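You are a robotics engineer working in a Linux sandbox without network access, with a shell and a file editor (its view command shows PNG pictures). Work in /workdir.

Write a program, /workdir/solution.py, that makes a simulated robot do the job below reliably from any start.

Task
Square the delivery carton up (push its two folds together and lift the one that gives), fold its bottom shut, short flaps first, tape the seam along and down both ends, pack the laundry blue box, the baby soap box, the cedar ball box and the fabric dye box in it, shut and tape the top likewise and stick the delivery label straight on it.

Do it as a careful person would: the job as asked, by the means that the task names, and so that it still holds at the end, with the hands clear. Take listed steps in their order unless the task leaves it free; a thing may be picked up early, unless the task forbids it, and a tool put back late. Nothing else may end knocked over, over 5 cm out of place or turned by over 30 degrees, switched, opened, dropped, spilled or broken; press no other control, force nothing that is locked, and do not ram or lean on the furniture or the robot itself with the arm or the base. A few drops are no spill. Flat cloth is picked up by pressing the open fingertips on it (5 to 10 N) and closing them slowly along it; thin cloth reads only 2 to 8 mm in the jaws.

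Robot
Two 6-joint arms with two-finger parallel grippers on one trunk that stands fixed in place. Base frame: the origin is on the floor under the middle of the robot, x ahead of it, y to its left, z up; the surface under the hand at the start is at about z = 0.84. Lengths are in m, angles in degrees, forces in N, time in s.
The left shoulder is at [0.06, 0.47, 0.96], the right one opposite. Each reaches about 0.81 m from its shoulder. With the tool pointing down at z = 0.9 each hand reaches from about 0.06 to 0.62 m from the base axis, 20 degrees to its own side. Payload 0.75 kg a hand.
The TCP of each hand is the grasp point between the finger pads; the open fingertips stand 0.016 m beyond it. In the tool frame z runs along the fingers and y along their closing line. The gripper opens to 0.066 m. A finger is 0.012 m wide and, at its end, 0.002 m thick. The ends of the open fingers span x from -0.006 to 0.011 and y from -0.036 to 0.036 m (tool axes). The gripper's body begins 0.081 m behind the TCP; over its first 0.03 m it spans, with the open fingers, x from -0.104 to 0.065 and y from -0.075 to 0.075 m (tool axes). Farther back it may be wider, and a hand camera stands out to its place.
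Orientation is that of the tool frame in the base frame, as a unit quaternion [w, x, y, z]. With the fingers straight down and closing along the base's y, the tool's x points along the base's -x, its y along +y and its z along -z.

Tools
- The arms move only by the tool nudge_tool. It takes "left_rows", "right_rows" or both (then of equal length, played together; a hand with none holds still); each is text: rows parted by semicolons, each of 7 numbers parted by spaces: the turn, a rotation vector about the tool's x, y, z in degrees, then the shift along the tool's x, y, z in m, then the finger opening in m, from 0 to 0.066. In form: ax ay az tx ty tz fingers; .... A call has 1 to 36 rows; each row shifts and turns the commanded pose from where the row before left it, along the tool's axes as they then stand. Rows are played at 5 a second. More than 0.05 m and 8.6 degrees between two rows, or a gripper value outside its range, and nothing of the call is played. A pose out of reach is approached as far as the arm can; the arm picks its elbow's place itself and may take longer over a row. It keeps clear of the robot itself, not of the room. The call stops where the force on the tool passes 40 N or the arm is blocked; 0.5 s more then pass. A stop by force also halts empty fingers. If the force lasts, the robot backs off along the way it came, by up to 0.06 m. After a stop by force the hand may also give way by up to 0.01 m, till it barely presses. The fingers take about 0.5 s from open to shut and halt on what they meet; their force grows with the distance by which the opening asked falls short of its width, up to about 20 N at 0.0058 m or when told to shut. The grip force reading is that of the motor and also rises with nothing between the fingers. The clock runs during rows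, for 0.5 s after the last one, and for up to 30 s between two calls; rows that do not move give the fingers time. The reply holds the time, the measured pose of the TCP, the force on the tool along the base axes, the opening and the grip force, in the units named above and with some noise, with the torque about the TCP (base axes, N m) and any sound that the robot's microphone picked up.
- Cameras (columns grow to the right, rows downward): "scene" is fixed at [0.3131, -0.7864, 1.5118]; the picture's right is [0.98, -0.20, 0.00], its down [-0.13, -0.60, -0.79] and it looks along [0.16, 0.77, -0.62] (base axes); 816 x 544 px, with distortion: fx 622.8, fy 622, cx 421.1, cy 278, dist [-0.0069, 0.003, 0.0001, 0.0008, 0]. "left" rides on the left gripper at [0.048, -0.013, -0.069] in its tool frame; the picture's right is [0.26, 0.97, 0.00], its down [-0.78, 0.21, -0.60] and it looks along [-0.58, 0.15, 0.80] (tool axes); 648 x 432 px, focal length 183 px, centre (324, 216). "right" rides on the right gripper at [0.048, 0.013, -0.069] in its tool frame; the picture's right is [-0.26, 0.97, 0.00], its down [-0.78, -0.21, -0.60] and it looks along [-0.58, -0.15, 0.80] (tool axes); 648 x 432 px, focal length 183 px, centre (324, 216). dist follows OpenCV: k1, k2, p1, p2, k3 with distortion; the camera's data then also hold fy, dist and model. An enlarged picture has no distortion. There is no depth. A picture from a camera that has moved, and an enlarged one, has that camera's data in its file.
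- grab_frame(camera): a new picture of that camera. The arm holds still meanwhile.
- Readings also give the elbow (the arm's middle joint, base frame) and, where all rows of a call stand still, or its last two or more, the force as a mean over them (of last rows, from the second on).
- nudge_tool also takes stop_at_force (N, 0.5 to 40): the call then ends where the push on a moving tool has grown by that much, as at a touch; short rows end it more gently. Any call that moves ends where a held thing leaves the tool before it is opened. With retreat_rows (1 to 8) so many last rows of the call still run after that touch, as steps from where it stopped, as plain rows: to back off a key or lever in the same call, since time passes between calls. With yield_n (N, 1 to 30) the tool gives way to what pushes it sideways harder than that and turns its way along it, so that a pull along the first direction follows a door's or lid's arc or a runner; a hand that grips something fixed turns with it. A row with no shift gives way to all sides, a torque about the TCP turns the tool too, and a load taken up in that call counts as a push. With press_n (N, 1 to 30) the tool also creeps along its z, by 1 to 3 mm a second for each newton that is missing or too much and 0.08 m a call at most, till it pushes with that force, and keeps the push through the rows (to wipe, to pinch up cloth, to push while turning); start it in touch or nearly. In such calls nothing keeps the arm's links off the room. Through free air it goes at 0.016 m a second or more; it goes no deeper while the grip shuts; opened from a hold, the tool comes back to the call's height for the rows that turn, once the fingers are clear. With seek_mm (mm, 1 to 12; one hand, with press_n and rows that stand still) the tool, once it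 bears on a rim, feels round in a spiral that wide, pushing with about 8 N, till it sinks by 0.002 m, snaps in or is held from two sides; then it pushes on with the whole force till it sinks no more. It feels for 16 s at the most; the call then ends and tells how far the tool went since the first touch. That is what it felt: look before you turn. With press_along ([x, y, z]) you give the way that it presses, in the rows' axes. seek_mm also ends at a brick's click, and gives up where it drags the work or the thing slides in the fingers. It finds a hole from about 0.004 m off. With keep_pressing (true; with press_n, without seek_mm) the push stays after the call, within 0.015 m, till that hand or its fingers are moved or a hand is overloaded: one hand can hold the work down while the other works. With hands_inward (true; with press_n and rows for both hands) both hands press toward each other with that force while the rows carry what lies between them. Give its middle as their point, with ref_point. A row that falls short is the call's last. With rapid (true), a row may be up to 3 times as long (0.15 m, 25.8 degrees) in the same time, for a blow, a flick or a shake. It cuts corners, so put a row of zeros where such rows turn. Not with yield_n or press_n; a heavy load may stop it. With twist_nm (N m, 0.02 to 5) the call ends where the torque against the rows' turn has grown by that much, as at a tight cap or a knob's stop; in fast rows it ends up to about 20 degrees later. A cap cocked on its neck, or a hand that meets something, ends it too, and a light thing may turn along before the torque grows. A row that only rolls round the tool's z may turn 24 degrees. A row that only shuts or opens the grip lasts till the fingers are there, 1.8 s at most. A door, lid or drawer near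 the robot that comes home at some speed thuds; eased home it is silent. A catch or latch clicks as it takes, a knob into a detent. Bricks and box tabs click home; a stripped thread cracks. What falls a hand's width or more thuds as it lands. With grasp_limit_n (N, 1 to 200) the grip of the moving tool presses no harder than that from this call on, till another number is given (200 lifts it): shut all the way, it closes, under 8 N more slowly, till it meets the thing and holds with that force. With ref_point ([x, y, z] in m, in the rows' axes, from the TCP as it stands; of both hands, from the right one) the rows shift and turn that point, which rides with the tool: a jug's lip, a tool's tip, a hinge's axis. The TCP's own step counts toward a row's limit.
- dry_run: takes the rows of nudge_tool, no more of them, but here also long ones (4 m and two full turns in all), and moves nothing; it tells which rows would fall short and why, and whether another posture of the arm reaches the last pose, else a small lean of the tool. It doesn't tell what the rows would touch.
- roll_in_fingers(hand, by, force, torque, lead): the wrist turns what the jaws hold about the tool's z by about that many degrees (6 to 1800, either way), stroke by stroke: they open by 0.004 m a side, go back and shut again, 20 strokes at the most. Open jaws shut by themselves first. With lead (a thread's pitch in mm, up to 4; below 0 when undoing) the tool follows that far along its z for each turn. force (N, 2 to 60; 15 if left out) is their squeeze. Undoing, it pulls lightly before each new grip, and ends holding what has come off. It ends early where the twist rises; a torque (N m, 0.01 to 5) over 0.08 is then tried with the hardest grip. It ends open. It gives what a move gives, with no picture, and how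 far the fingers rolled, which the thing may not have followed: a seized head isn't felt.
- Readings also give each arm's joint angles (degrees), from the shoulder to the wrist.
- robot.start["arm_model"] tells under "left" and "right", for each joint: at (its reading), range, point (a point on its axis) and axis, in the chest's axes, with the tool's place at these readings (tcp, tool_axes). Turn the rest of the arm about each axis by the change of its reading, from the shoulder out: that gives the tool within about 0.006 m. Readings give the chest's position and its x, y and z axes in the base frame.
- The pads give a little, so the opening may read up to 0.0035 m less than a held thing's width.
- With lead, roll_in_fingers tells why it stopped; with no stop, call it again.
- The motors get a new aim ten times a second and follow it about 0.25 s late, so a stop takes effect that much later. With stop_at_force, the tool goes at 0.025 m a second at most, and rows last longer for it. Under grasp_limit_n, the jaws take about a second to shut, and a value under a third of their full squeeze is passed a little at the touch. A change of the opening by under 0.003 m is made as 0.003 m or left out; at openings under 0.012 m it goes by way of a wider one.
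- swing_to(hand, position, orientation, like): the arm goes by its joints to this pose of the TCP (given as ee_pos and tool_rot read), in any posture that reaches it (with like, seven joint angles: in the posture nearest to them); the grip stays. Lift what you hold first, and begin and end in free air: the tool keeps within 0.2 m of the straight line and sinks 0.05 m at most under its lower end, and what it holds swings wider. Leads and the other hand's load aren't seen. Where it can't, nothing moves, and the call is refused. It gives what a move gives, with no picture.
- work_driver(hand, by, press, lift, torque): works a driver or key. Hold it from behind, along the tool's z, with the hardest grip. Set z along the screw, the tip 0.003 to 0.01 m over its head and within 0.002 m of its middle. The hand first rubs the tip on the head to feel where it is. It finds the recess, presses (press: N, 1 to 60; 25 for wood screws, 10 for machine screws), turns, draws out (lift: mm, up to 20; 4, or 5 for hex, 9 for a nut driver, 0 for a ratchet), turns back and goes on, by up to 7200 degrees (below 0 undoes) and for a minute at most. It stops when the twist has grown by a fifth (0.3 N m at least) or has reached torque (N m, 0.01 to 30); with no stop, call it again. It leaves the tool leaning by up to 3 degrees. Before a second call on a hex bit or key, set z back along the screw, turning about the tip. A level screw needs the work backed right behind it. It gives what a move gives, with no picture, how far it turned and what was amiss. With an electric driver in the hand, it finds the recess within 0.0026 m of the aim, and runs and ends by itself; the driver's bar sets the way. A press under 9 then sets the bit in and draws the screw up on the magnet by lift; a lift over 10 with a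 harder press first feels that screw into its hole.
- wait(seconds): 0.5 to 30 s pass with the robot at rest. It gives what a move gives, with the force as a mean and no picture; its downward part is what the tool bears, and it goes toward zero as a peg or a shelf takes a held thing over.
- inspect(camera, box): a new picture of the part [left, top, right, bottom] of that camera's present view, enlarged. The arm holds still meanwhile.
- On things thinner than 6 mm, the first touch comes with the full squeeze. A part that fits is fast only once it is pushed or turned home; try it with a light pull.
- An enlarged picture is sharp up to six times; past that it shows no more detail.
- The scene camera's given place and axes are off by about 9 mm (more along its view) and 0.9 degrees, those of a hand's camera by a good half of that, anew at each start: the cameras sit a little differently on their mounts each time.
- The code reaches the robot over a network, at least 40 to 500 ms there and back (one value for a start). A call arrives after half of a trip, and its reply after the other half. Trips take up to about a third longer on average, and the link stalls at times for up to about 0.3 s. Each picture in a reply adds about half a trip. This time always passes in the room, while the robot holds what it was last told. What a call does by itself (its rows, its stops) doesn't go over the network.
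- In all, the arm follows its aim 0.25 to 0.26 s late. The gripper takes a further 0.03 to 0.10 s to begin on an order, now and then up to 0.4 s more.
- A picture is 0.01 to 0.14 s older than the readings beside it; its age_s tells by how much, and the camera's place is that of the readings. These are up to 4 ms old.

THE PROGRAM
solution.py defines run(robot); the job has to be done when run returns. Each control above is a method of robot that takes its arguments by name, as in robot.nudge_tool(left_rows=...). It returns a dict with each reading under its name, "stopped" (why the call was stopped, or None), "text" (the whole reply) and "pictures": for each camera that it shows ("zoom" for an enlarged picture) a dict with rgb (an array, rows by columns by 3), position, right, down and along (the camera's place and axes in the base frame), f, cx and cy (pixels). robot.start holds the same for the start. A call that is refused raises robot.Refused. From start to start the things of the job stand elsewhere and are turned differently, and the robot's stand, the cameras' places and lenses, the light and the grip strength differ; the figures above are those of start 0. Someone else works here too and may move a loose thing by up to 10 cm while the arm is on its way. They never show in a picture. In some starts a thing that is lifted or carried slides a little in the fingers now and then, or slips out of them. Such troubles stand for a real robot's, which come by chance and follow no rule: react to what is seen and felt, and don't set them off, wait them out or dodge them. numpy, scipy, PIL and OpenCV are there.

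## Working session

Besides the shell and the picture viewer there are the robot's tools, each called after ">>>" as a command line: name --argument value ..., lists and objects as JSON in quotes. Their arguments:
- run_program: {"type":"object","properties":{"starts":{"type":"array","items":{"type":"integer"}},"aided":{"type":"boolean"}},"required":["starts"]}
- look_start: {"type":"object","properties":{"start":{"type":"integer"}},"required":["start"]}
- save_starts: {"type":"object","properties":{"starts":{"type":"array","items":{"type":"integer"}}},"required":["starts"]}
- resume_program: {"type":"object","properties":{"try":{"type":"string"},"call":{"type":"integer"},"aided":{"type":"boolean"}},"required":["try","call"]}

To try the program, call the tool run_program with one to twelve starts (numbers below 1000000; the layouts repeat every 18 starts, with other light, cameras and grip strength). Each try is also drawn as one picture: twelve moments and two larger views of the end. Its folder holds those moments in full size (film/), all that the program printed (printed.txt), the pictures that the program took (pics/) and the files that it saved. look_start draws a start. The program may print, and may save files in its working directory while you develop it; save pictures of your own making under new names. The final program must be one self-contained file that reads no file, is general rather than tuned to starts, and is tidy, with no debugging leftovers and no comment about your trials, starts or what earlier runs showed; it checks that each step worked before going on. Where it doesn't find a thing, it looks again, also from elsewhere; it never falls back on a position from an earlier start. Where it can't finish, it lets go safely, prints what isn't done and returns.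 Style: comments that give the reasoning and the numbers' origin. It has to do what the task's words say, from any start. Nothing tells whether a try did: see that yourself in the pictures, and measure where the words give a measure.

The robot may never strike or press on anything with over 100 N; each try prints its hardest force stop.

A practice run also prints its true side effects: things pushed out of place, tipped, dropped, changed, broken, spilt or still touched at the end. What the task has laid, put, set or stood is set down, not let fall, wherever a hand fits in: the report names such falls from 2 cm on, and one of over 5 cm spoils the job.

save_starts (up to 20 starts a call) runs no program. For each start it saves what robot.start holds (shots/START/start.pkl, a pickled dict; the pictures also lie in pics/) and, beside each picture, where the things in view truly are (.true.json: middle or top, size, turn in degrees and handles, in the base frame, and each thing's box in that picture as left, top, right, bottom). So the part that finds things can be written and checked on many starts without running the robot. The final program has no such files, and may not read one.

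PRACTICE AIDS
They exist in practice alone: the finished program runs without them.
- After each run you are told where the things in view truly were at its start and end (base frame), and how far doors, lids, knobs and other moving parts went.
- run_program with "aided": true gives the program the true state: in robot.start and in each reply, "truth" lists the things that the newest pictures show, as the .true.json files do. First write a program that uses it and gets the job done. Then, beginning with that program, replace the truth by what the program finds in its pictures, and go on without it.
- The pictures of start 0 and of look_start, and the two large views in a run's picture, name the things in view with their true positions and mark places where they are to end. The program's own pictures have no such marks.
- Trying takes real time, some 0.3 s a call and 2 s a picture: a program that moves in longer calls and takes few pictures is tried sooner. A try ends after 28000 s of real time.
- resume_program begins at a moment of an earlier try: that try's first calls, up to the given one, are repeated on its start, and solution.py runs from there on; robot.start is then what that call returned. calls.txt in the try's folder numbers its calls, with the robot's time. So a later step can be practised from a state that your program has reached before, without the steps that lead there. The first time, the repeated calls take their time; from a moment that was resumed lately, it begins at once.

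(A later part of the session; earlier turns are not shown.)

View /workdir/shots/0/pics/000_scene.png

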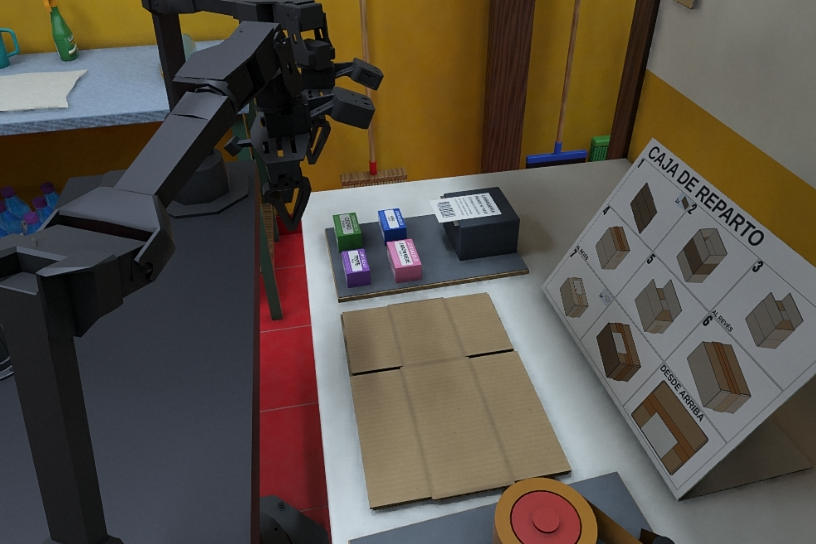

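View /workdir/runs/002_start1/pics/000_scene.png

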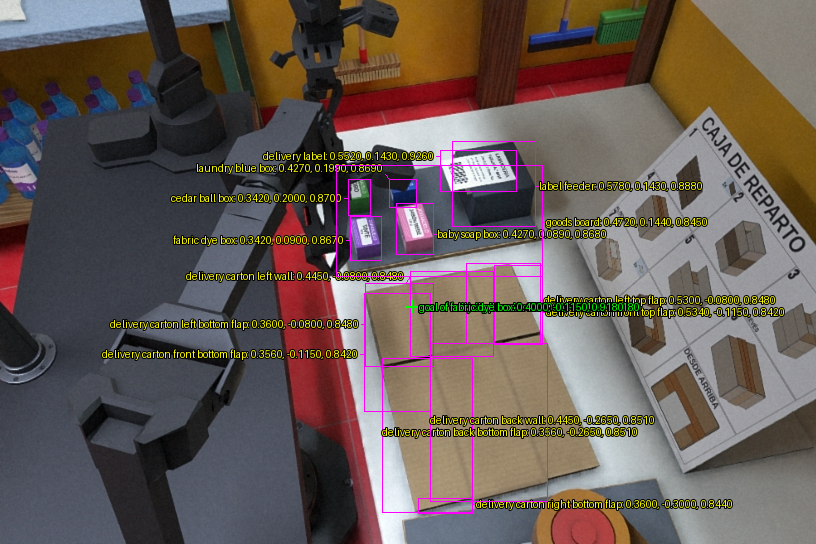

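```bash
cd /workdir; python3 -c "
import json,pickle
names={}
for s in range(18):
    T={}
    for n in ['scene','left','right']:
        d=json.load(open(f'shots/{s}/pics/000_{n}.true.json'))
        for t in d['things']: T[t['name']]=t
    for k,t in T.items(): names.setdefault(k,[]).append((s,{kk:v for kk,v in t.items() if kk not in('box','name','moves','shut_open')}))
for k,l in names.items():
    print(k)
    for s,t in l if ('flap' not in k) else l[:3]: print('  ',s,list(t.values()))
"
python3 -c "
import cv2,numpy as np
ims=[cv2.resize(cv2.imread(f'/workdir/shots/{s}/pics/000_scene.png'),(544,363)) for s in range(18)]
for k in range(2):
    cv2.imwrite(f'/tmp/m{k}.png',np.vstack([np.hstack(ims[k*9+r*3:k*9+r*3+3]) for r in range(3)]))
"
```

```text
laundry blue box
   0 [[0.439, 0.193, 0.869], [0.07, 0.042, 0.036], -89.0, 0, [0.851, 0.887]]
   1 [[0.427, 0.199, 0.869], [0.07, 0.042, 0.036], -90.0, 0, [0.851, 0.887]]
   2 [[0.489, 0.25, 0.869], [0.07, 0.042, 0.036], -90.0, 0, [0.851, 0.887]]
   3 [[0.438, 0.287, 0.869], [0.07, 0.042, 0.036], -90.0, 0, [0.851, 0.887]]
   4 [[0.535, 0.15, 0.869], [0.07, 0.042, 0.036], -90.0, 0, [0.851, 0.887]]
   5 [[0.435, 0.25, 0.869], [0.07, 0.042, 0.036], -90.0, 0, [0.851, 0.887]]
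   6 [[0.437, 0.286, 0.869], [0.07, 0.042, 0.036], -88.0, 0, [0.851, 0.887]]
   7 [[0.429, 0.194, 0.869], [0.07, 0.042, 0.036], -91.0, 0, [0.851, 0.887]]
   8 [[0.435, 0.2, 0.869], [0.07, 0.042, 0.036], -90.0, 0, [0.851, 0.887]]
   9 [[0.434, 0.192, 0.869], [0.07, 0.042, 0.036], -91.0, 0, [0.851, 0.887]]
   10 [[0.485, 0.25, 0.869], [0.07, 0.042, 0.036], -90.0, 0, [0.851, 0.887]]
   11 [[0.431, 0.24, 0.869], [0.07, 0.042, 0.036], -92.0, 0, [0.851, 0.887]]
   12 [[0.435, 0.2, 0.869], [0.07, 0.042, 0.036], -90.0, 0, [0.851, 0.887]]
   13 [[0.435, 0.2, 0.869], [0.07, 0.042, 0.036], -90.0, 0, [0.851, 0.887]]
   14 [[0.485, 0.143, 0.869], [0.07, 0.042, 0.036], -91.0, 0, [0.851, 0.887]]
   15 [[0.437, 0.248, 0.869], [0.07, 0.042, 0.036], -90.0, 0, [0.851, 0.887]]
   16 [[0.432, 0.196, 0.869], [0.07, 0.042, 0.036], -92.0, 0, [0.851, 0.887]]
   17 [[0.435, 0.2, 0.869], [0.07, 0.042, 0.036], -90.0, 0, [0.851, 0.887]]
delivery carton inside
   0 [[0.4, -0.115, 0.918], [0.208, 0.138], -90.0]
   1 [[0.4, -0.115, 0.918], [0.208, 0.138], -90.0]
   2 [[0.45, -0.065, 0.918], [0.208, 0.138], -90.0]
   3 [[0.4, -0.015, 0.918], [0.208, 0.138], -90.0]
   4 [[0.5, -0.165, 0.918], [0.208, 0.138], -90.0]
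   5 [[0.4, -0.065, 0.918], [0.208, 0.138], -90.0]
   6 [[0.4, -0.015, 0.918], [0.208, 0.138], -90.0]
   7 [[0.4, -0.115, 0.918], [0.208, 0.138], -90.0]
   8 [[0.4, -0.115, 0.918], [0.208, 0.138], -90.0]
   9 [[0.4, -0.115, 0.918], [0.208, 0.138], -90.0]
   10 [[0.45, -0.065, 0.918], [0.208, 0.138], -90.0]
   11 [[0.399, -0.066, 0.918], [0.208, 0.138], -90.0]
   12 [[0.4, -0.115, 0.918], [0.208, 0.138], -90.0]
   13 [[0.4, -0.115, 0.918], [0.208, 0.138], -90.0]
   14 [[0.45, -0.165, 0.918], [0.208, 0.138], -90.0]
   15 [[0.4, -0.065, 0.918], [0.208, 0.138], -90.0]
   16 [[0.4, -0.115, 0.918], [0.208, 0.138], -90.0]
   17 [[0.4, -0.115, 0.918], [0.208, 0.138], -90.0]
baby soap box
   0 [[0.442, 0.083, 0.868], [0.08, 0.046, 0.034], -89.0, 0, [0.851, 0.885]]
   1 [[0.427, 0.089, 0.868], [0.08, 0.046, 0.034], -90.0, 0, [0.851, 0.885]]
   2 [[0.489, 0.14, 0.868], [0.08, 0.046, 0.034], -90.0, 0, [0.851, 0.885]]
   3 [[0.439, 0.177, 0.868], [0.08, 0.046, 0.034], -90.0, 0, [0.851, 0.885]]
   4 [[0.535, 0.04, 0.868], [0.08, 0.046, 0.034], -90.0, 0, [0.851, 0.885]]
   5 [[0.435, 0.14, 0.868], [0.08, 0.046, 0.034], -90.0, 0, [0.851, 0.885]]
   6 [[0.439, 0.177, 0.868], [0.08, 0.046, 0.034], -88.0, 0, [0.851, 0.885]]
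   7 [[0.428, 0.084, 0.868], [0.08, 0.046, 0.034], -91.0, 0, [0.851, 0.885]]
   8 [[0.435, 0.09, 0.868], [0.08, 0.046, 0.034], -90.0, 0, [0.851, 0.885]]
   9 [[0.431, 0.082, 0.868], [0.08, 0.046, 0.034], -91.0, 0, [0.851, 0.885]]
   10 [[0.485, 0.14, 0.868], [0.08, 0.046, 0.034], -90.0, 0, [0.851, 0.885]]
   11 [[0.428, 0.13, 0.868], [0.08, 0.046, 0.034], -92.0, 0, [0.851, 0.885]]
   12 [[0.435, 0.09, 0.868], [0.08, 0.046, 0.034], -90.0, 0, [0.851, 0.885]]
   13 [[0.435, 0.09, 0.868], [0.08, 0.046, 0.034], -90.0, 0, [0.851, 0.885]]
   14 [[0.483, 0.033, 0.868], [0.08, 0.046, 0.034], -91.0, 0, [0.851, 0.885]]
   15 [[0.437, 0.138, 0.868], [0.08, 0.046, 0.034], -90.0, 0, [0.851, 0.885]]
   16 [[0.427, 0.086, 0.868], [0.08, 0.046, 0.034], -92.0, 0, [0.851, 0.885]]
   17 [[0.435, 0.09, 0.868], [0.08, 0.046, 0.034], -90.0, 0, [0.851, 0.885]]
cedar ball box
   0 [[0.354, 0.191, 0.87], [0.074, 0.044, 0.038], -89.0, 0, [0.851, 0.889]]
   1 [[0.342, 0.2, 0.87], [0.074, 0.044, 0.038], -90.0, 0, [0.851, 0.889]]
   2 [[0.404, 0.25, 0.87], [0.074, 0.044, 0.038], -90.0, 0, [0.851, 0.889]]
   3 [[0.353, 0.287, 0.87], [0.074, 0.044, 0.038], -90.0, 0, [0.851, 0.889]]
   4 [[0.45, 0.15, 0.87], [0.074, 0.044, 0.038], -90.0, 0, [0.851, 0.889]]
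   5 [[0.35, 0.25, 0.87], [0.074, 0.044, 0.038], -90.0, 0, [0.851, 0.889]]
   6 [[0.352, 0.284, 0.87], [0.074, 0.044, 0.038], -88.0, 0, [0.851, 0.889]]
   7 [[0.344, 0.195, 0.87], [0.074, 0.044, 0.038], -91.0, 0, [0.851, 0.889]]
   8 [[0.35, 0.2, 0.87], [0.074, 0.044, 0.038], -90.0, 0, [0.851, 0.889]]
   9 [[0.349, 0.195, 0.87], [0.074, 0.044, 0.038], -91.0, 0, [0.851, 0.889]]
   10 [[0.4, 0.25, 0.87], [0.074, 0.044, 0.038], -90.0, 0, [0.851, 0.889]]
   11 [[0.346, 0.242, 0.87], [0.074, 0.044, 0.038], -92.0, 0, [0.851, 0.889]]
   12 [[0.35, 0.2, 0.87], [0.074, 0.044, 0.038], -90.0, 0, [0.851, 0.889]]
   13 [[0.35, 0.2, 0.87], [0.074, 0.044, 0.038], -90.0, 0, [0.851, 0.889]]
   14 [[0.4, 0.145, 0.87], [0.074, 0.044, 0.038], -91.0, 0, [0.851, 0.889]]
   15 [[0.352, 0.248, 0.87], [0.074, 0.044, 0.038], -90.0, 0, [0.851, 0.889]]
   16 [[0.347, 0.199, 0.87], [0.074, 0.044, 0.038], -92.0, 0, [0.851, 0.889]]
   17 [[0.35, 0.2, 0.87], [0.074, 0.044, 0.038], -90.0, 0, [0.851, 0.889]]
fabric dye box
   0 [[0.357, 0.081, 0.867], [0.066, 0.04, 0.032], -89.0, 0, [0.851, 0.883]]
   1 [[0.342, 0.09, 0.867], [0.066, 0.04, 0.032], -90.0, 0, [0.851, 0.883]]
   2 [[0.404, 0.14, 0.867], [0.066, 0.04, 0.032], -90.0, 0, [0.851, 0.883]]
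   3 [[0.354, 0.177, 0.867], [0.066, 0.04, 0.032], -90.0, 0, [0.851, 0.883]]
   4 [[0.45, 0.04, 0.867], [0.066, 0.04, 0.032], -90.0, 0, [0.851, 0.883]]
   5 [[0.35, 0.14, 0.867], [0.066, 0.04, 0.032], -90.0, 0, [0.851, 0.883]]
   6 [[0.354, 0.174, 0.867], [0.066, 0.04, 0.032], -88.0, 0, [0.851, 0.883]]
   7 [[0.343, 0.085, 0.867], [0.066, 0.04, 0.032], -91.0, 0, [0.851, 0.883]]
   8 [[0.35, 0.09, 0.867], [0.066, 0.04, 0.032], -90.0, 0, [0.851, 0.883]]
   9 [[0.347, 0.085, 0.867], [0.066, 0.04, 0.032], -91.0, 0, [0.851, 0.883]]
   10 [[0.4, 0.14, 0.867], [0.066, 0.04, 0.032], -90.0, 0, [0.851, 0.883]]
   11 [[0.343, 0.132, 0.867], [0.066, 0.04, 0.032], -92.0, 0, [0.851, 0.883]]
   12 [[0.35, 0.09, 0.867], [0.066, 0.04, 0.032], -90.0, 0, [0.851, 0.883]]
   13 [[0.35, 0.09, 0.867], [0.066, 0.04, 0.032], -90.0, 0, [0.851, 0.883]]
   14 [[0.398, 0.035, 0.867], [0.066, 0.04, 0.032], -91.0, 0, [0.851, 0.883]]
   15 [[0.352, 0.138, 0.867], [0.066, 0.04, 0.032], -90.0, 0, [0.851, 0.883]]
   16 [[0.342, 0.089, 0.867], [0.066, 0.04, 0.032], -92.0, 0, [0.851, 0.883]]
   17 [[0.35, 0.09, 0.867], [0.066, 0.04, 0.032], -90.0, 0, [0.851, 0.883]]
delivery label
   0 [[0.566, 0.141, 0.926], [0.076, 0.114, 0.0], -89.0, 0, [0.925, 0.927]]
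   1 [[0.552, 0.143, 0.926], [0.076, 0.114, 0.0], -90.0, 0, [0.925, 0.927]]
   2 [[0.614, 0.195, 0.926], [0.076, 0.114, 0.0], -90.0, 0, [0.925, 0.927]]
   3 [[0.564, 0.233, 0.926], [0.076, 0.114, 0.0], -90.0, 0, [0.925, 0.927]]
   4 [[0.66, 0.095, 0.926], [0.076, 0.114, 0.0], -90.0, 0, [0.925, 0.927]]
   5 [[0.56, 0.195, 0.926], [0.076, 0.114, 0.0], -90.0, 0, [0.925, 0.927]]
   6 [[0.563, 0.235, 0.926], [0.076, 0.114, 0.0], -88.0, 0, [0.925, 0.927]]
   7 [[0.554, 0.137, 0.926], [0.076, 0.114, 0.0], -91.0, 0, [0.925, 0.927]]
   8 [[0.56, 0.145, 0.926], [0.076, 0.114, 0.0], -90.0, 0, [0.925, 0.927]]
   9 [[0.558, 0.134, 0.926], [0.076, 0.114, 0.0], -91.0, 0, [0.925, 0.927]]
   10 [[0.61, 0.195, 0.926], [0.076, 0.114, 0.0], -90.0, 0, [0.925, 0.927]]
   11 [[0.554, 0.181, 0.926], [0.076, 0.114, 0.0], -92.0, 0, [0.925, 0.927]]
   12 [[0.56, 0.145, 0.926], [0.076, 0.114, 0.0], -90.0, 0, [0.925, 0.927]]
   13 [[0.56, 0.145, 0.926], [0.076, 0.114, 0.0], -90.0, 0, [0.925, 0.927]]
   14 [[0.609, 0.086, 0.926], [0.076, 0.114, 0.0], -91.0, 0, [0.925, 0.927]]
   15 [[0.562, 0.194, 0.926], [0.076, 0.114, 0.0], -90.0, 0, [0.925, 0.927]]
   16 [[0.554, 0.136, 0.926], [0.076, 0.114, 0.0], -92.0, 0, [0.925, 0.927]]
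   17 [[0.56, 0.145, 0.926], [0.076, 0.114, 0.0], -90.0, 0, [0.925, 0.927]]
delivery carton left bottom flap
   0 [[0.36, -0.08, 0.848], [[0.33, -0.104, 0.849]], [0.0, -1.0, 0.03], [0.398, -0.08, 0.848], 0.0]
   1 [[0.36, -0.08, 0.848], [[0.33, -0.104, 0.849]], [0.0, -1.0, 0.03], [0.398, -0.08, 0.848], 0.0]
   2 [[0.41, -0.03, 0.848], [[0.38, -0.054, 0.849]], [0.0, -1.0, 0.03], [0.448, -0.03, 0.848], 0.0]
goods board
   0 [[0.486, 0.139, 0.845], [0.22, 0.34, 0.011], -89.0, 0, [0.84, 0.851]]
   1 [[0.472, 0.144, 0.845], [0.22, 0.34, 0.011], -90.0, 0, [0.84, 0.851]]
   2 [[0.534, 0.195, 0.845], [0.22, 0.34, 0.011], -90.0, 0, [0.84, 0.851]]
   3 [[0.484, 0.232, 0.845], [0.22, 0.34, 0.011], -90.0, 0, [0.84, 0.851]]
   5 [[0.48, 0.195, 0.845], [0.22, 0.34, 0.011], -90.0, 0, [0.84, 0.851]]
   6 [[0.483, 0.233, 0.845], [0.22, 0.34, 0.011], -88.0, 0, [0.84, 0.851]]
   7 [[0.474, 0.138, 0.845], [0.22, 0.34, 0.011], -91.0, 0, [0.84, 0.851]]
   8 [[0.48, 0.145, 0.845], [0.22, 0.34, 0.011], -90.0, 0, [0.84, 0.851]]
   9 [[0.478, 0.136, 0.845], [0.22, 0.34, 0.011], -91.0, 0, [0.84, 0.851]]
   10 [[0.53, 0.195, 0.845], [0.22, 0.34, 0.011], -90.0, 0, [0.84, 0.851]]
   11 [[0.474, 0.183, 0.845], [0.22, 0.34, 0.011], -92.0, 0, [0.84, 0.851]]
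   12 [[0.48, 0.145, 0.845], [0.22, 0.34, 0.011], -90.0, 0, [0.84, 0.851]]
   13 [[0.48, 0.145, 0.845], [0.22, 0.34, 0.011], -90.0, 0, [0.84, 0.851]]
   15 [[0.482, 0.193, 0.845], [0.22, 0.34, 0.011], -90.0, 0, [0.84, 0.851]]
   16 [[0.474, 0.139, 0.845], [0.22, 0.34, 0.011], -92.0, 0, [0.84, 0.851]]
   17 [[0.48, 0.145, 0.845], [0.22, 0.34, 0.011], -90.0, 0, [0.84, 0.851]]
delivery carton front bottom flap
   0 [[0.356, -0.115, 0.842], [[0.326, -0.079, 0.842]], [0.0, 1.0, 0.0], [0.394, -0.115, 0.842], 0.0]
   1 [[0.356, -0.115, 0.842], [[0.326, -0.079, 0.842]], [0.0, 1.0, 0.0], [0.394, -0.115, 0.842], 0.0]
   2 [[0.406, -0.065, 0.842], [[0.376, -0.029, 0.842]], [0.0, 1.0, 0.0], [0.444, -0.065, 0.842], 0.0]
delivery carton left wall
   0 [[0.445, -0.08, 0.848], [-1.0, 0.0, 0.0], [0.445, -0.155, 0.849], 2.0]
   1 [[0.445, -0.08, 0.848], [-1.0, 0.0, 0.0], [0.445, -0.155, 0.849], 2.0]
   2 [[0.495, -0.03, 0.848], [-1.0, 0.0, 0.0], [0.495, -0.105, 0.849], 2.0]
   3 [[0.445, 0.02, 0.848], [-1.0, 0.0, 0.0], [0.445, -0.055, 0.849], 2.0]
   4 [[0.545, -0.13, 0.848], [-1.0, 0.0, 0.0], [0.545, -0.205, 0.849], 2.0]
   5 [[0.445, -0.03, 0.848], [-1.0, 0.0, 0.0], [0.445, -0.105, 0.849], 2.0]
   6 [[0.445, 0.02, 0.848], [-1.0, 0.0, 0.0], [0.445, -0.055, 0.849], 2.0]
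   7 [[0.445, -0.08, 0.848], [-1.0, 0.0, 0.0], [0.445, -0.155, 0.849], 2.0]
   8 [[0.445, -0.08, 0.848], [-1.0, 0.0, 0.0], [0.445, -0.155, 0.849], 2.0]
   9 [[0.445, -0.08, 0.848], [-1.0, 0.0, 0.0], [0.445, -0.155, 0.849], 2.0]
   10 [[0.495, -0.03, 0.848], [-1.0, 0.0, 0.0], [0.495, -0.105, 0.849], 2.0]
   11 [[0.444, -0.032, 0.848], [-1.0, 0.01, 0.0], [0.443, -0.107, 0.849], 2.0]
   12 [[0.445, -0.08, 0.848], [-1.0, 0.0, 0.0], [0.445, -0.155, 0.849], 2.0]
   13 [[0.445, -0.08, 0.848], [-1.0, 0.0, 0.0], [0.445, -0.155, 0.849], 2.0]
   14 [[0.495, -0.13, 0.848], [-1.0, 0.0, 0.0], [0.495, -0.205, 0.849], 2.0]
   15 [[0.445, -0.03, 0.848], [-1.0, 0.0, 0.0], [0.445, -0.105, 0.849], 2.0]
   16 [[0.445, -0.08, 0.848], [-1.0, 0.0, 0.0], [0.445, -0.155, 0.849], 2.0]
   17 [[0.445, -0.08, 0.848], [-1.0, 0.0, 0.0], [0.445, -0.155, 0.849], 2.0]
delivery carton back bottom flap
   0 [[0.356, -0.265, 0.851], [[0.326, -0.301, 0.851]], [0.0, -1.0, 0.0], [0.394, -0.265, 0.851], 0.0]
   1 [[0.356, -0.265, 0.851], [[0.326, -0.301, 0.851]], [0.0, -1.0, 0.0], [0.394, -0.265, 0.851], 0.0]
   2 [[0.406, -0.215, 0.851], [[0.376, -0.251, 0.851]], [0.0, -1.0, 0.0], [0.444, -0.215, 0.851], 0.0]
label feeder
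   0 [[0.592, 0.142, 0.888], [0.12, 0.118, 0.075], -89.0, 0, [0.851, 0.926]]
   1 [[0.578, 0.143, 0.888], [0.12, 0.118, 0.075], -90.0, 0, [0.851, 0.926]]
   2 [[0.64, 0.194, 0.888], [0.12, 0.118, 0.075], -90.0, 0, [0.851, 0.926]]
   7 [[0.58, 0.137, 0.888], [0.12, 0.118, 0.075], -91.0, 0, [0.851, 0.926]]
   8 [[0.586, 0.145, 0.888], [0.12, 0.118, 0.075], -90.0, 0, [0.851, 0.926]]
   11 [[0.58, 0.18, 0.888], [0.12, 0.118, 0.075], -92.0, 0, [0.851, 0.926]]
   12 [[0.586, 0.145, 0.888], [0.12, 0.118, 0.075], -90.0, 0, [0.851, 0.926]]
   15 [[0.588, 0.194, 0.888], [0.12, 0.118, 0.075], -90.0, 0, [0.851, 0.926]]
delivery carton right bottom flap
   0 [[0.36, -0.3, 0.844], [[0.33, -0.276, 0.844]], [0.0, 1.0, -0.03], [0.398, -0.3, 0.844], -0.0]
   1 [[0.36, -0.3, 0.844], [[0.33, -0.276, 0.844]], [0.0, 1.0, -0.03], [0.398, -0.3, 0.844], -0.0]
   2 [[0.41, -0.25, 0.844], [[0.38, -0.226, 0.844]], [0.0, 1.0, -0.03], [0.448, -0.25, 0.844], -0.0]
delivery carton back wall
   0 [[0.445, -0.265, 0.851], [-1.0, 0.0, 0.0], [0.445, -0.375, 0.849], 178.0]
   1 [[0.445, -0.265, 0.851], [-1.0, 0.0, 0.0], [0.445, -0.375, 0.849], 178.0]
   2 [[0.495, -0.215, 0.851], [-1.0, 0.0, 0.0], [0.495, -0.325, 0.849], 178.0]
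   3 [[0.445, -0.165, 0.851], [-1.0, 0.0, 0.0], [0.445, -0.275, 0.849], 178.0]
   4 [[0.545, -0.315, 0.851], [-1.0, 0.0, 0.0], [0.545, -0.425, 0.849], 178.0]
   5 [[0.445, -0.215, 0.851], [-1.0, 0.0, 0.0], [0.445, -0.325, 0.849], 178.0]
   6 [[0.445, -0.165, 0.851], [-1.0, 0.0, 0.0], [0.445, -0.275, 0.849], 178.0]
   7 [[0.445, -0.265, 0.851], [-1.0, 0.0, 0.0], [0.445, -0.375, 0.849], 178.0]
   8 [[0.445, -0.265, 0.851], [-1.0, 0.0, 0.0], [0.445, -0.375, 0.849], 178.0]
   9 [[0.445, -0.265, 0.851], [-1.0, 0.0, 0.0], [0.445, -0.375, 0.849], 178.0]
   10 [[0.495, -0.215, 0.851], [-1.0, 0.0, 0.0], [0.495, -0.325, 0.849], 178.0]
   11 [[0.442, -0.217, 0.851], [-1.0, 0.01, 0.0], [0.442, -0.327, 0.849], 178.0]
   12 [[0.445, -0.265, 0.851], [-1.0, 0.0, 0.0], [0.445, -0.375, 0.849], 178.0]
   13 [[0.445, -0.265, 0.851], [-1.0, 0.0, 0.0], [0.445, -0.375, 0.849], 178.0]
   14 [[0.495, -0.315, 0.851], [-1.0, 0.0, 0.0], [0.495, -0.425, 0.849], 178.0]
   15 [[0.445, -0.215, 0.851], [-1.0, 0.0, 0.0], [0.445, -0.325, 0.849], 178.0]
   16 [[0.445, -0.265, 0.851], [-1.0, 0.0, 0.0], [0.445, -0.375, 0.849], 178.0]
   17 [[0.445, -0.265, 0.851], [-1.0, 0.0, 0.0], [0.445, -0.375, 0.849], 178.0]
delivery carton left top flap
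   0 [[0.53, -0.08, 0.848], [[0.56, -0.08, 0.848]], [0.0, 1.0, -0.03], [0.492, -0.08, 0.848], 0.0]
   1 [[0.53, -0.08, 0.848], [[0.56, -0.08, 0.848]], [0.0, 1.0, -0.03], [0.492, -0.08, 0.848], 0.0]
   2 [[0.58, -0.03, 0.848], [[0.61, -0.03, 0.848]], [0.0, 1.0, -0.03], [0.542, -0.03, 0.848], 0.0]
delivery carton front top flap
   0 [[0.534, -0.115, 0.842], [[0.564, -0.115, 0.842]], [0.0, -1.0, 0.0], [0.496, -0.115, 0.842], 0.0]
   1 [[0.534, -0.115, 0.842], [[0.564, -0.115, 0.842]], [0.0, -1.0, 0.0], [0.496, -0.115, 0.842], 0.0]
   3 [[0.534, -0.015, 0.842], [[0.564, -0.015, 0.842]], [0.0, -1.0, 0.0], [0.496, -0.015, 0.842], 0.0]
delivery carton right wall
   2 [[0.495, -0.25, 0.844], [-1.0, 0.0, 0.0], [0.495, -0.175, 0.843], 2.0]
   3 [[0.445, -0.2, 0.844], [-1.0, 0.0, 0.0], [0.445, -0.125, 0.843], 2.0]
   5 [[0.445, -0.25, 0.844], [-1.0, 0.0, 0.0], [0.445, -0.175, 0.843], 2.0]
   6 [[0.445, -0.2, 0.844], [-1.0, 0.0, 0.0], [0.445, -0.125, 0.843], 2.0]
   7 [[0.445, -0.3, 0.844], [-1.0, 0.0, 0.0], [0.445, -0.225, 0.843], 2.0]
   9 [[0.445, -0.3, 0.844], [-1.0, 0.0, 0.0], [0.445, -0.225, 0.843], 2.0]
   10 [[0.495, -0.25, 0.844], [-1.0, 0.0, 0.0], [0.495, -0.175, 0.843], 2.0]
   11 [[0.442, -0.252, 0.844], [-1.0, 0.01, 0.0], [0.443, -0.177, 0.843], 2.0]
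   12 [[0.445, -0.3, 0.844], [-1.0, 0.0, 0.0], [0.445, -0.225, 0.843], 2.0]
   13 [[0.445, -0.3, 0.844], [-1.0, 0.0, 0.0], [0.445, -0.225, 0.843], 2.0]
   14 [[0.495, -0.35, 0.844], [-1.0, 0.0, 0.0], [0.495, -0.275, 0.843], 2.0]
   15 [[0.445, -0.25, 0.844], [-1.0, 0.0, 0.0], [0.445, -0.175, 0.843], 2.0]
   16 [[0.445, -0.3, 0.844], [-1.0, 0.0, 0.0], [0.445, -0.225, 0.843], 2.0]
delivery carton back top flap
   4 [[0.634, -0.315, 0.851], [[0.664, -0.315, 0.851]], [0.0, 1.0, 0.0], [0.596, -0.315, 0.851], 0.0]
   14 [[0.584, -0.315, 0.851], [[0.614, -0.315, 0.851]], [0.0, 1.0, 0.0], [0.546, -0.315, 0.851], 0.0]
   17 [[0.534, -0.265, 0.851], [[0.564, -0.265, 0.851]], [0.0, 1.0, 0.0], [0.496, -0.265, 0.851], 0.0]
delivery carton
   7 [[0.445, -0.115, 0.842], [0.22, 0.101, 0.004], -90.0, 0, [0.84, 0.843]]
   8 [[0.445, -0.115, 0.842], [0.22, 0.101, 0.004], -90.0, 0, [0.84, 0.843]]
   11 [[0.444, -0.067, 0.842], [0.22, 0.101, 0.004], -90.0, 0, [0.84, 0.843]]
   12 [[0.445, -0.115, 0.842], [0.22, 0.101, 0.004], -90.0, 0, [0.84, 0.843]]
   15 [[0.445, -0.065, 0.842], [0.22, 0.101, 0.004], -90.0, 0, [0.84, 0.843]]
   17 [[0.445, -0.115, 0.842], [0.22, 0.101, 0.004], -90.0, 0, [0.84, 0.843]]
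```

View /tmp/m0.png

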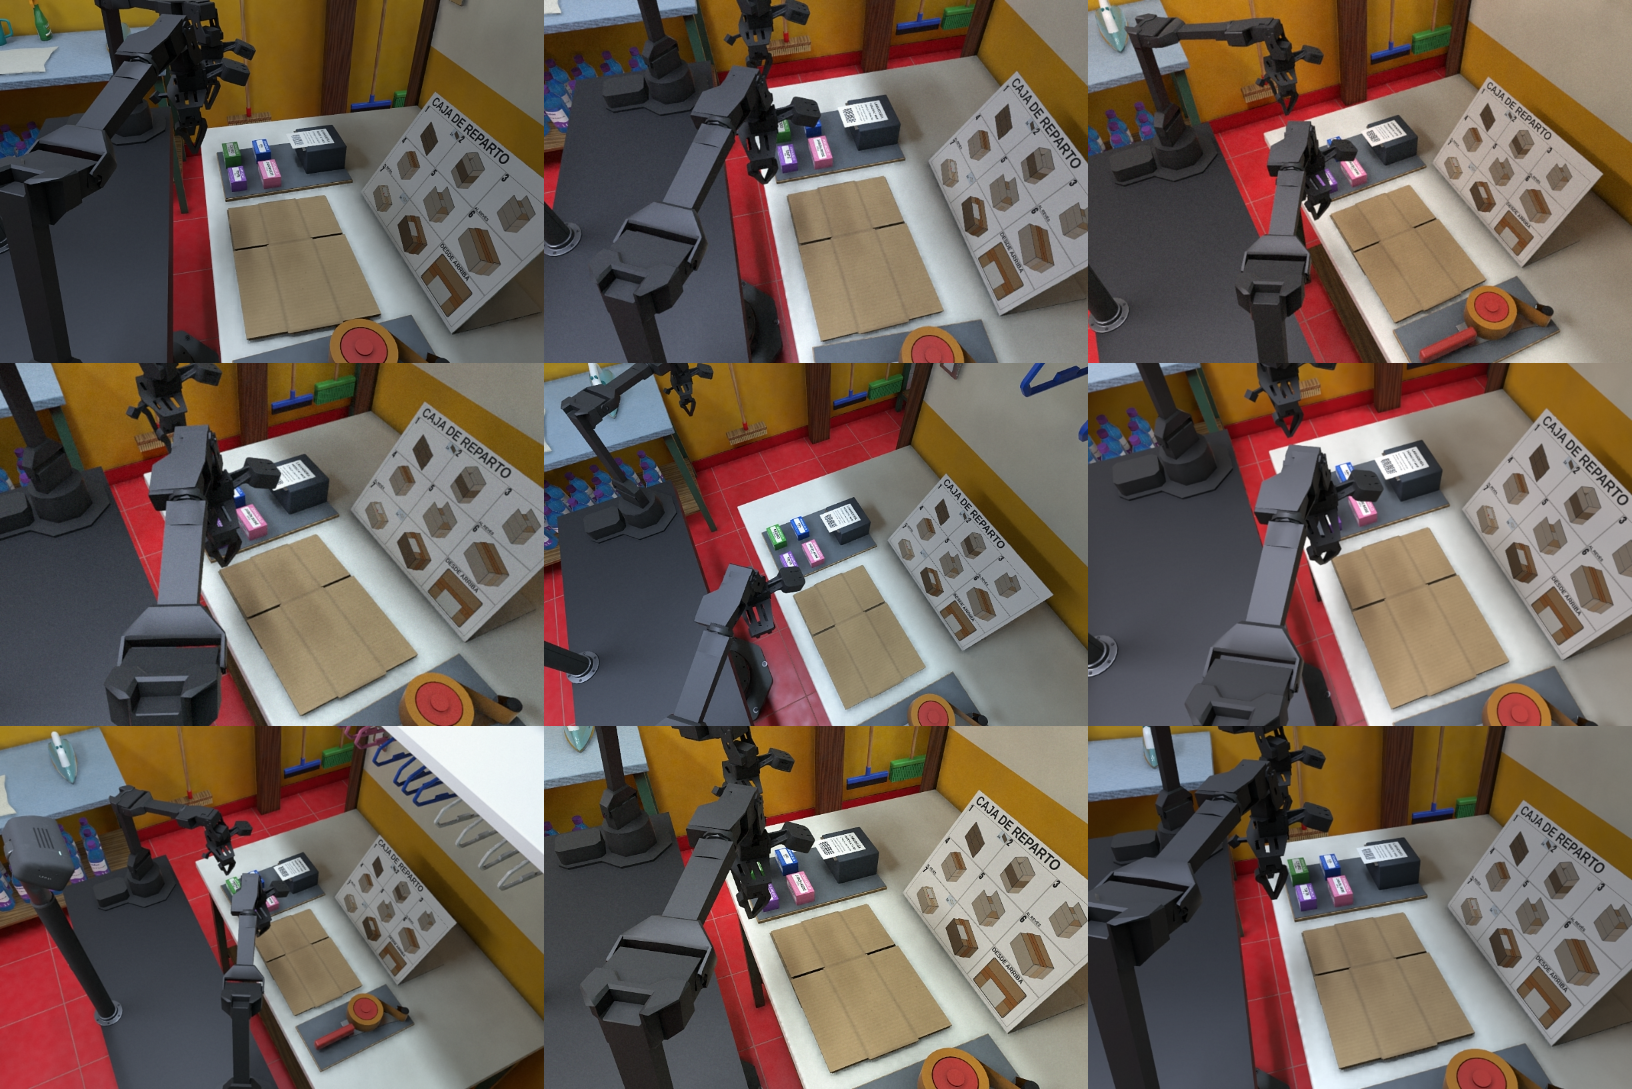

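View /tmp/m1.png

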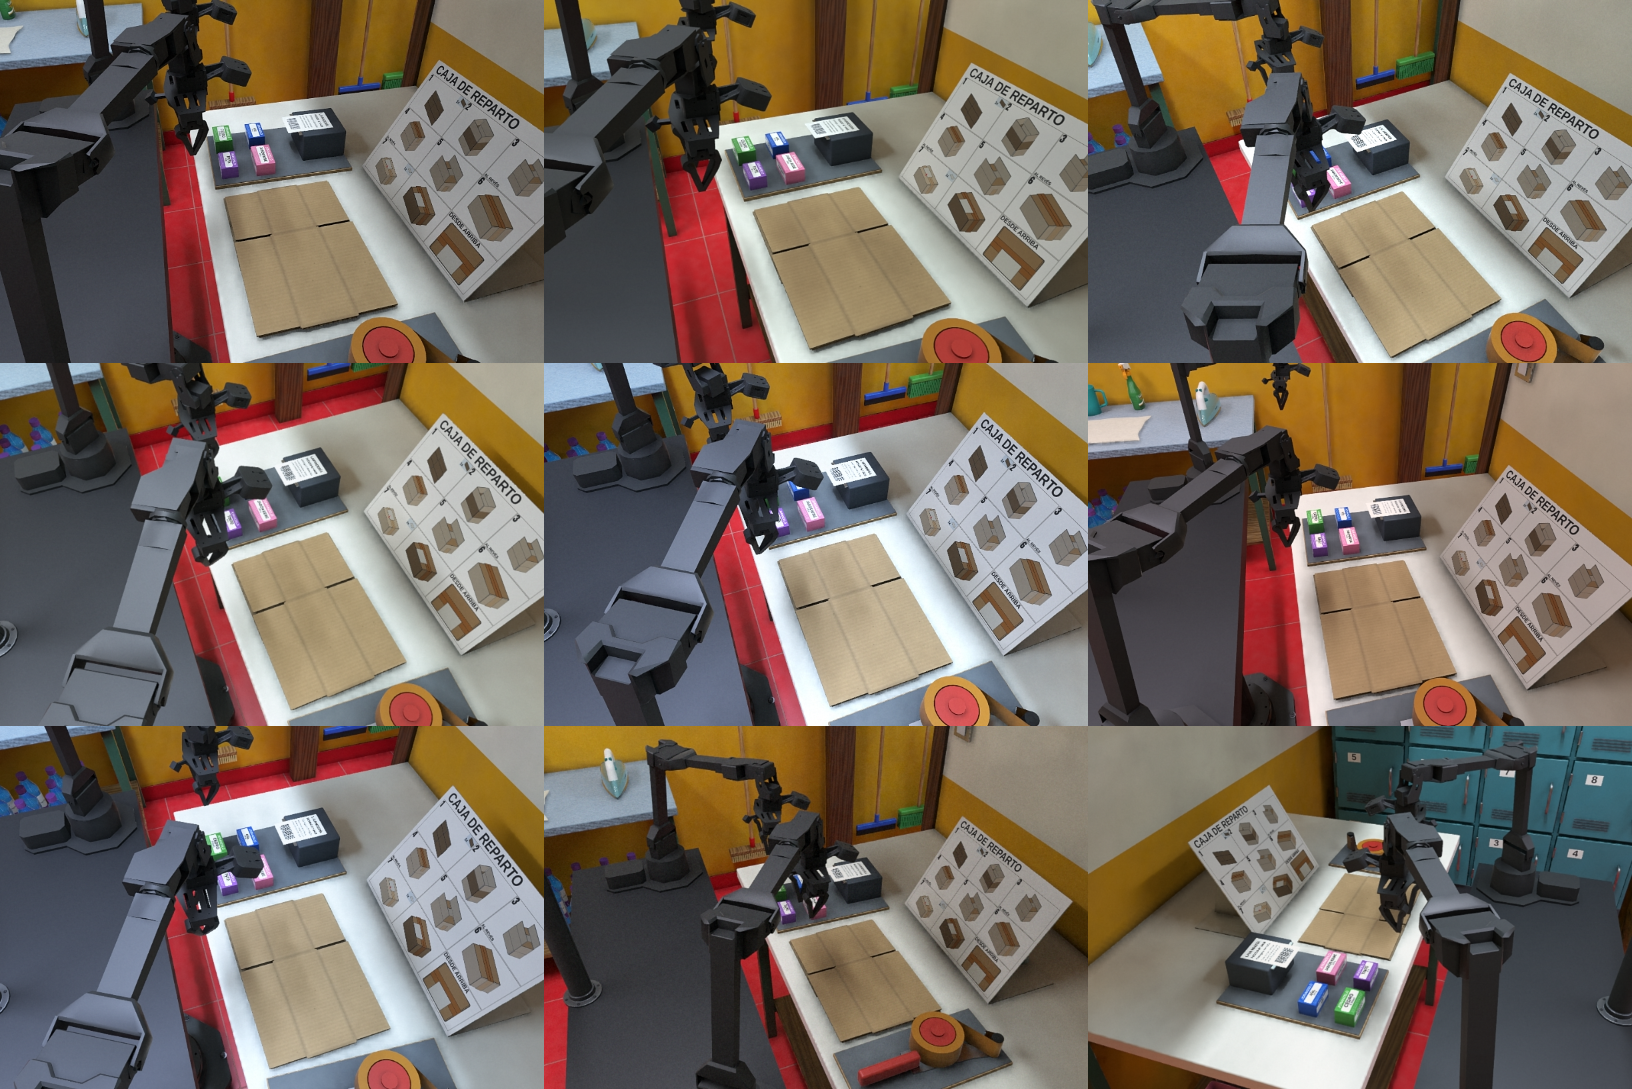

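```bash
cd /workdir; python3 -c "
import json,pickle
names={}
for s in range(18):
    for n in ['scene','left','right']:
        d=json.load(open(f'shots/{s}/pics/000_{n}.true.json'))
        for t in d['things']: names.setdefault(t['name'],{})[s]=t
for k,l in names.items():
    if 'carton' in k or 'box' in k or 'label' in k or 'goods' in k: continue
    print(k)
    for s,t in l.items(): print('  ',s,[v for kk,v in t.items() if kk not in('box','name')])
for s in range(18):
    d=pickle.load(open(f'shots/{s}/start.pkl','rb')); p=d['pictures']['scene']
    print(s,p['position'],p['along'],p['f'],d['pictures']['left']['f'],d['pictures']['right']['f'],d['left_ee_pos'],d['right_ee_pos'])
"
cat > solution.py <<'E'
import numpy as np, cv2
def run(robot):
    for box in [(440,190,720,377),(520,250,816,447),(500,340,800,540)]:
        r=robot.inspect(camera='scene',box=list(box))
    print(r['text'])
    print(r.keys(), r['pictures']['zoom'].keys())
    for t in robot.start.get('truth',[]): print(t)
E
```

```text
0 [ 0.3131 -0.7864  1.5118] [ 0.1614  0.7716 -0.6153] 622.8 182.7 182.7 [0.3154, 0.1606, 1.0628] [0.2715, -0.1025, 1.1125]
1 [ 0.2769 -0.6297  1.6627] [ 0.1588  0.5927 -0.7896] 640.1 182.7 182.7 [0.3168, 0.1603, 1.1031] [0.2754, -0.0903, 1.0614]
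2 [ 0.0647 -0.7816  1.8599] [ 0.3118  0.6198 -0.7201] 738.9 182.7 182.7 [0.3431, 0.2392, 1.0986] [0.2777, -0.0834, 1.0619]
3 [ 0.1274 -0.5351  1.6019] [ 0.3088  0.6142 -0.7262] 667.9 182.7 182.7 [0.2877, 0.2068, 1.1164] [0.2868, -0.0401, 1.0614]
4 [ 0.3269 -0.4846  1.8411] [ 0.2196  0.4587 -0.861 ] 510.4 182.7 182.7 [0.3479, 0.6928, 1.0485] [0.3067, -0.1777, 1.0968]
5 [ 0.2193 -0.5108  1.698 ] [ 0.2085  0.5246 -0.8255] 650.2 182.7 182.7 [0.2986, 0.1916, 1.1365] [0.2827, -0.0625, 1.0616]
6 [-0.0383 -0.8873  2.274 ] [ 0.2689  0.5533 -0.7884] 738.9 182.7 182.7 [0.2915, 0.2024, 1.115] [0.2838, -0.0598, 1.0911]
7 [ 0.1721 -0.6717  1.6013] [ 0.2675  0.6407 -0.7197] 664.3 182.7 182.7 [0.3255, 0.1405, 1.0619] [0.2691, -0.108, 1.0623]
8 [ 0.2449 -0.7703  1.5262] [ 0.2232  0.7375 -0.6374] 665.9 182.7 182.7 [0.3118, 0.1691, 1.0629] [0.2709, -0.1035, 1.0619]
9 [ 0.2612 -0.7563  1.5039] [ 0.1994  0.7468 -0.6344] 646.1 182.7 182.7 [0.2711, 0.1042, 1.1044] [0.2748, -0.0918, 1.0621]
10 [ 0.2276 -0.7335  1.4662] [ 0.2918  0.763  -0.5768] 680.2 182.7 182.7 [0.3135, 0.1656, 1.1024] [0.2705, -0.1045, 1.0627]
11 [ 0.0976 -0.629   1.5817] [ 0.3571  0.6463 -0.6744] 663.4 182.7 182.7 [0.3451, 0.2372, 1.0858] [0.271, -0.1036, 1.0886]
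12 [ 0.2132 -0.5743  1.6849] [ 0.22    0.5392 -0.813 ] 649.4 182.7 182.7 [0.3226, 0.1469, 1.0625] [0.2591, -0.1314, 1.1054]
13 [ 0.2242 -0.6381  1.6231] [ 0.2139  0.616  -0.7581] 634.1 182.7 182.7 [0.2618, 0.1252, 1.0928] [0.2716, -0.1024, 1.0622]
14 [ 0.354  -0.8026  1.547 ] [ 0.1731  0.7504 -0.6379] 571.3 182.7 182.7 [0.352, 0.6881, 1.0495] [0.3232, -0.1436, 1.0629]
15 [ 0.2611 -0.5384  1.6921] [ 0.1752  0.5471 -0.8185] 644.3 182.7 182.7 [0.3441, 0.2379, 1.0635] [0.2754, -0.0919, 1.0614]
16 [ 0.0446 -0.9875  1.7167] [ 0.2957  0.7298 -0.6164] 738.9 182.7 182.7 [0.3216, 0.148, 1.0625] [0.3266, -0.1379, 1.0629]
17 [0.0767 0.9169 1.6318] [ 0.2574 -0.7904 -0.5559] 738.9 182.7 182.7 [0.269, 0.1081, 1.0626] [0.3114, -0.1689, 1.0629]
```

```bash
cd /workdir; cat > solution.py <<'E'
import numpy as np, cv2, os, sys
from scipy.spatial.transform import Rotation as Rot
def q2R(q): return Rot.from_quat([q[1],q[2],q[3],q[0]]).as_matrix()
def R2q(R):
    q=Rot.from_matrix(R).as_quat(); return [q[3],q[0],q[1],q[2]]
def run(robot):
    print(os.getcwd(), os.listdir('.'), os.path.exists('/workdir/shots'))
    for box in [(520,150,816,347),(520,300,816,497),(400,180,560,287)]:
        r=robot.inspect(camera='scene',box=list(box))
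    print(r['text'])
    print(r.keys(), r['pictures']['zoom'].keys())
    D=np.diag([-1.,1,-1])
    r=robot.swing_to(hand='right',position=[0.36,-0.50,1.10],orientation=R2q(D))
    print(r['text'])
    r=robot.grab_frame(camera='right')
    for t in r.get('truth',[]): print(t)
    r=robot.inspect(camera='right',box=[200,100,450,290])
    r=robot.nudge_tool(right_rows='0 0 0 0 0.01 0 0.066')
    print(r['text'], r['pictures'].keys())
    r=robot.nudge_tool(right_rows='0 0 0 0 0.0 0 0.066')
    print(r['text'])
    r=robot.nudge_tool(right_rows='0 0 0 0 0.0 0 0.066')
    print(r['text'])
    print([x for x in dir(robot)])
E
```

```text
(no output)
```

>>> run_program --starts '[0]' --aided true

```text
start 0: the program ran to its end; ended at 5 s after 9 calls; force stops 0; side effects: none; picture: runs/003_start0/film.png
truly, at the start (base frame, m): laundry blue box middle [0.439, 0.193, 0.869], turned -89.0 degrees; delivery carton inside top [0.4, -0.115, 0.918], turned -90.0 degrees; baby soap box middle [0.442, 0.083, 0.868], turned -89.0 degrees; cedar ball box middle [0.354, 0.191, 0.87], turned -89.0 degrees; fabric dye box middle [0.357, 0.081, 0.867], turned -89.0 degrees; delivery label middle [0.566, 0.141, 0.926], turned -89.0 degrees; delivery carton left bottom flap middle [0.36, -0.08, 0.848], turned to 0.0 degrees (shut 90.0, open 0.0); goods board middle [0.486, 0.139, 0.845], turned -89.0 degrees; delivery carton front bottom flap middle [0.356, -0.115, 0.842], turned to 0.0 degrees (shut 90.0, open 0.0); delivery carton left wall middle [0.445, -0.08, 0.848], turned to 2.0 degrees (shut 90.0, open 0.0); delivery carton back bottom flap middle [0.356, -0.265, 0.851], turned to 0.0 degrees (shut 90.0, open 0.0); label feeder middle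 [0.592, 0.142, 0.888], turned -89.0 degrees; delivery carton right bottom flap middle [0.36, -0.3, 0.844], turned to -0.0 degrees (shut 90.0, open 0.0); delivery carton back wall middle [0.445, -0.265, 0.851], turned to 178.0 degrees (shut 90.0, open 0.0); delivery carton left top flap middle [0.53, -0.08, 0.848], turned to 0.0 degrees (shut 90.0, open 0.0); delivery carton front top flap middle [0.534, -0.115, 0.842], turned to 0.0 degrees (shut 90.0, open 0.0)
truly, at the end (base frame, m): laundry blue box middle [0.439, 0.193, 0.869], turned -89.0 degrees; delivery carton inside top [0.4, -0.115, 0.918], turned -90.0 degrees; baby soap box middle [0.442, 0.083, 0.868], turned -89.0 degrees; cedar ball box middle [0.354, 0.191, 0.87], turned -89.0 degrees; fabric dye box middle [0.357, 0.081, 0.867], turned -89.0 degrees; delivery label middle [0.566, 0.141, 0.926], turned -89.0 degrees; red tape gun middle [0.463, -0.471, 0.88], turned 4.0 degrees; tape gun board middle [0.463, -0.473, 0.845], turned -86.0 degrees; goods board middle [0.486, 0.139, 0.845], turned -89.0 degrees; delivery carton right bottom flap middle [0.36, -0.3, 0.844], turned to -0.0 degrees (shut 90.0, open 0.0); delivery carton right wall middle [0.445, -0.3, 0.844], turned to 2.0 degrees (shut 90.0, open 0.0); delivery carton left bottom flap middle [0.36, -0.08, 0.848], turned to 0.0 degrees (shut 90.0, open 0.0); delivery carton back bottom flap middle [0.356, -0.265, 0.851], turned to 0.0 degrees (shut 90.0, open 0.0); label feeder middle [0.592, 0.142, 0.888], turned -89.0 degrees; delivery carton back wall middle [0.445, -0.265, 0.851], turned to 178.0 degrees (shut 90.0, open 0.0); delivery carton left wall middle [0.445, -0.08, 0.848], turned to 2.0 degrees (shut 90.0, open 0.0)
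truly, parts that move: delivery carton left bottom flap turns from 90 (shut) to 0 (open) degrees: 0 at the start, 0 to 0 on the way, 0 at the end; delivery carton front bottom flap turns from 90 (shut) to 0 (open) degrees: 0 at the start, 0 to 0 on the way, 0 at the end; delivery carton left wall turns from 90 (shut) to 0 (open) degrees: 2 at the start, 2 to 2 on the way, 2 at the end; delivery carton back bottom flap turns from 90 (shut) to 0 (open) degrees: 0 at the start, 0 to 0 on the way, 0 at the end; delivery carton right bottom flap turns from 90 (shut) to 0 (open) degrees: -0 at the start, -0 to -0 on the way, -0 at the end; delivery carton back wall turns from 90 (shut) to 0 (open) degrees: 178 at the start, 178 to 178 on the way, 178 at the end; delivery carton left top flap turns from 90 (shut) to 0 (open) degrees: 0 at the start, 0 to 0 on the way, 0 at the end; delivery carton front top flap turns from 90 (shut) to 0 (open) degrees: 0 at the start, 0 to 0 on the way, 0 at the end
, -1.1, 4.6]
right_torque: [0.03, 0.05, 0.03]
right_opening: 0.066
right_grip_force: 0.0
right_joint angles: [-4.2, -9.2, 0.0, 94.2, 0.2, 96.5, -4.2]
right_elbow: [0.071, -0.4711, 1.266]
right joints allow a turn about the tool's z of: [170.0, -170.0]
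chest position: [0.0001, -0.0001, 0.9599]
chest axes: [[1.0, 0.0, 0.0], [0.0, 1.0, 0.0], [0.0, 0.0, 1.0]] dict_keys([])
t: 4.4
left_ee_pos: [0.3156, 0.1606, 1.0628]
left_tool_rot: [-0.003, 0.001, 1.0, 0.004]
left_contact_force: [-0.2, 1.0, -0.4]
left_mean force: [-0.41, 1.37, -0.2]
left_torque: [-0.03, 0.06, -0.05]
left_opening: 0.066
left_grip_force: 0.0
left_joint angles: [50.5, 8.6, 0.0, 78.5, -0.1, 93.5, 50.3]
left_elbow: [0.126, 0.3899, 1.248]
right_ee_pos: [0.3637, -0.4912, 1.0922]
right_tool_rot: [-0.013, 0.0, 1.0, 0.003]
right_contact_force: [8.6, -1.6, 3.9]
right_mean force: [9.14, -1.43, 3.41]
right_torque: [0.09, -0.01, 0.04]
right_opening: 0.066
right_grip_force: 0.0
right_joint angles: [-4.1, -9.2, 0.0, 94.2, 0.2, 96.5, -4.2]
right_elbow: [0.071, -0.4711, 1.266]
right joints allow a turn about the tool's z of: [170.0, -170.0]
chest position: [0.0001, -0.0001, 0.9599]
chest axes: [[1.0, 0.0, 0.0], [0.0, 1.0, 0.0], [0.0, 0.0, 1.0]]
t: 5.2
left_ee_pos: [0.3156, 0.1606, 1.0628]
left_tool_rot: [-0.003, 0.001, 1.0, 0.004]
left_contact_force: [-0.4, 0.3, 0.0]
left_mean force: [-0.23, 0.96, -0.46]
left_torque: [-0.05, 0.05, -0.04]
left_opening: 0.066
left_grip_force: 0.1
left_joint angles: [50.5, 8.6, 0.0, 78.5, -0.1, 93.5, 50.3]
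left_elbow: [0.126, 0.3899, 1.248]
right_ee_pos: [0.3636, -0.4912, 1.0922]
right_tool_rot: [-0.013, 0.0, 1.0, 0.003]
right_contact_force: [8.0, -0.9, 3.3]
right_mean force: [8.48, -1.41, 3.29]
right_torque: [0.1, 0.0, 0.04]
right_opening: 0.066
right_grip_force: 0.0
right_joint angles: [-4.1, -9.2, 0.0, 94.2, 0.2, 96.5, -4.2]
right_elbow: [0.071, -0.4711, 1.266]
right joints allow a turn about the tool's z of: [170.0, -170.0]
chest position: [0.0001, -0.0001, 0.9599]
chest axes: [[1.0, 0.0, 0.0], [0.0, 1.0, 0.0], [0.0, 0.0, 1.0]]
['Refused', '__class__', '__delattr__', '__dict__', '__dir__', '__doc__', '__eq__', '__firstlineno__', '__format__', '__ge__', '__getattr__', '__getattribute__', '__getstate__', '__gt__', '__hash__', '__init__', '__init_subclass__', '__le__', '__lt__', '__module__', '__ne__', '__new__', '__reduce__', '__reduce_ex__', '__repr__', '__setattr__', '__sizeof__', '__static_attributes__', '__str__', '__subclasshook__', '__weakref__', '_answer', '_n', 'start']
```

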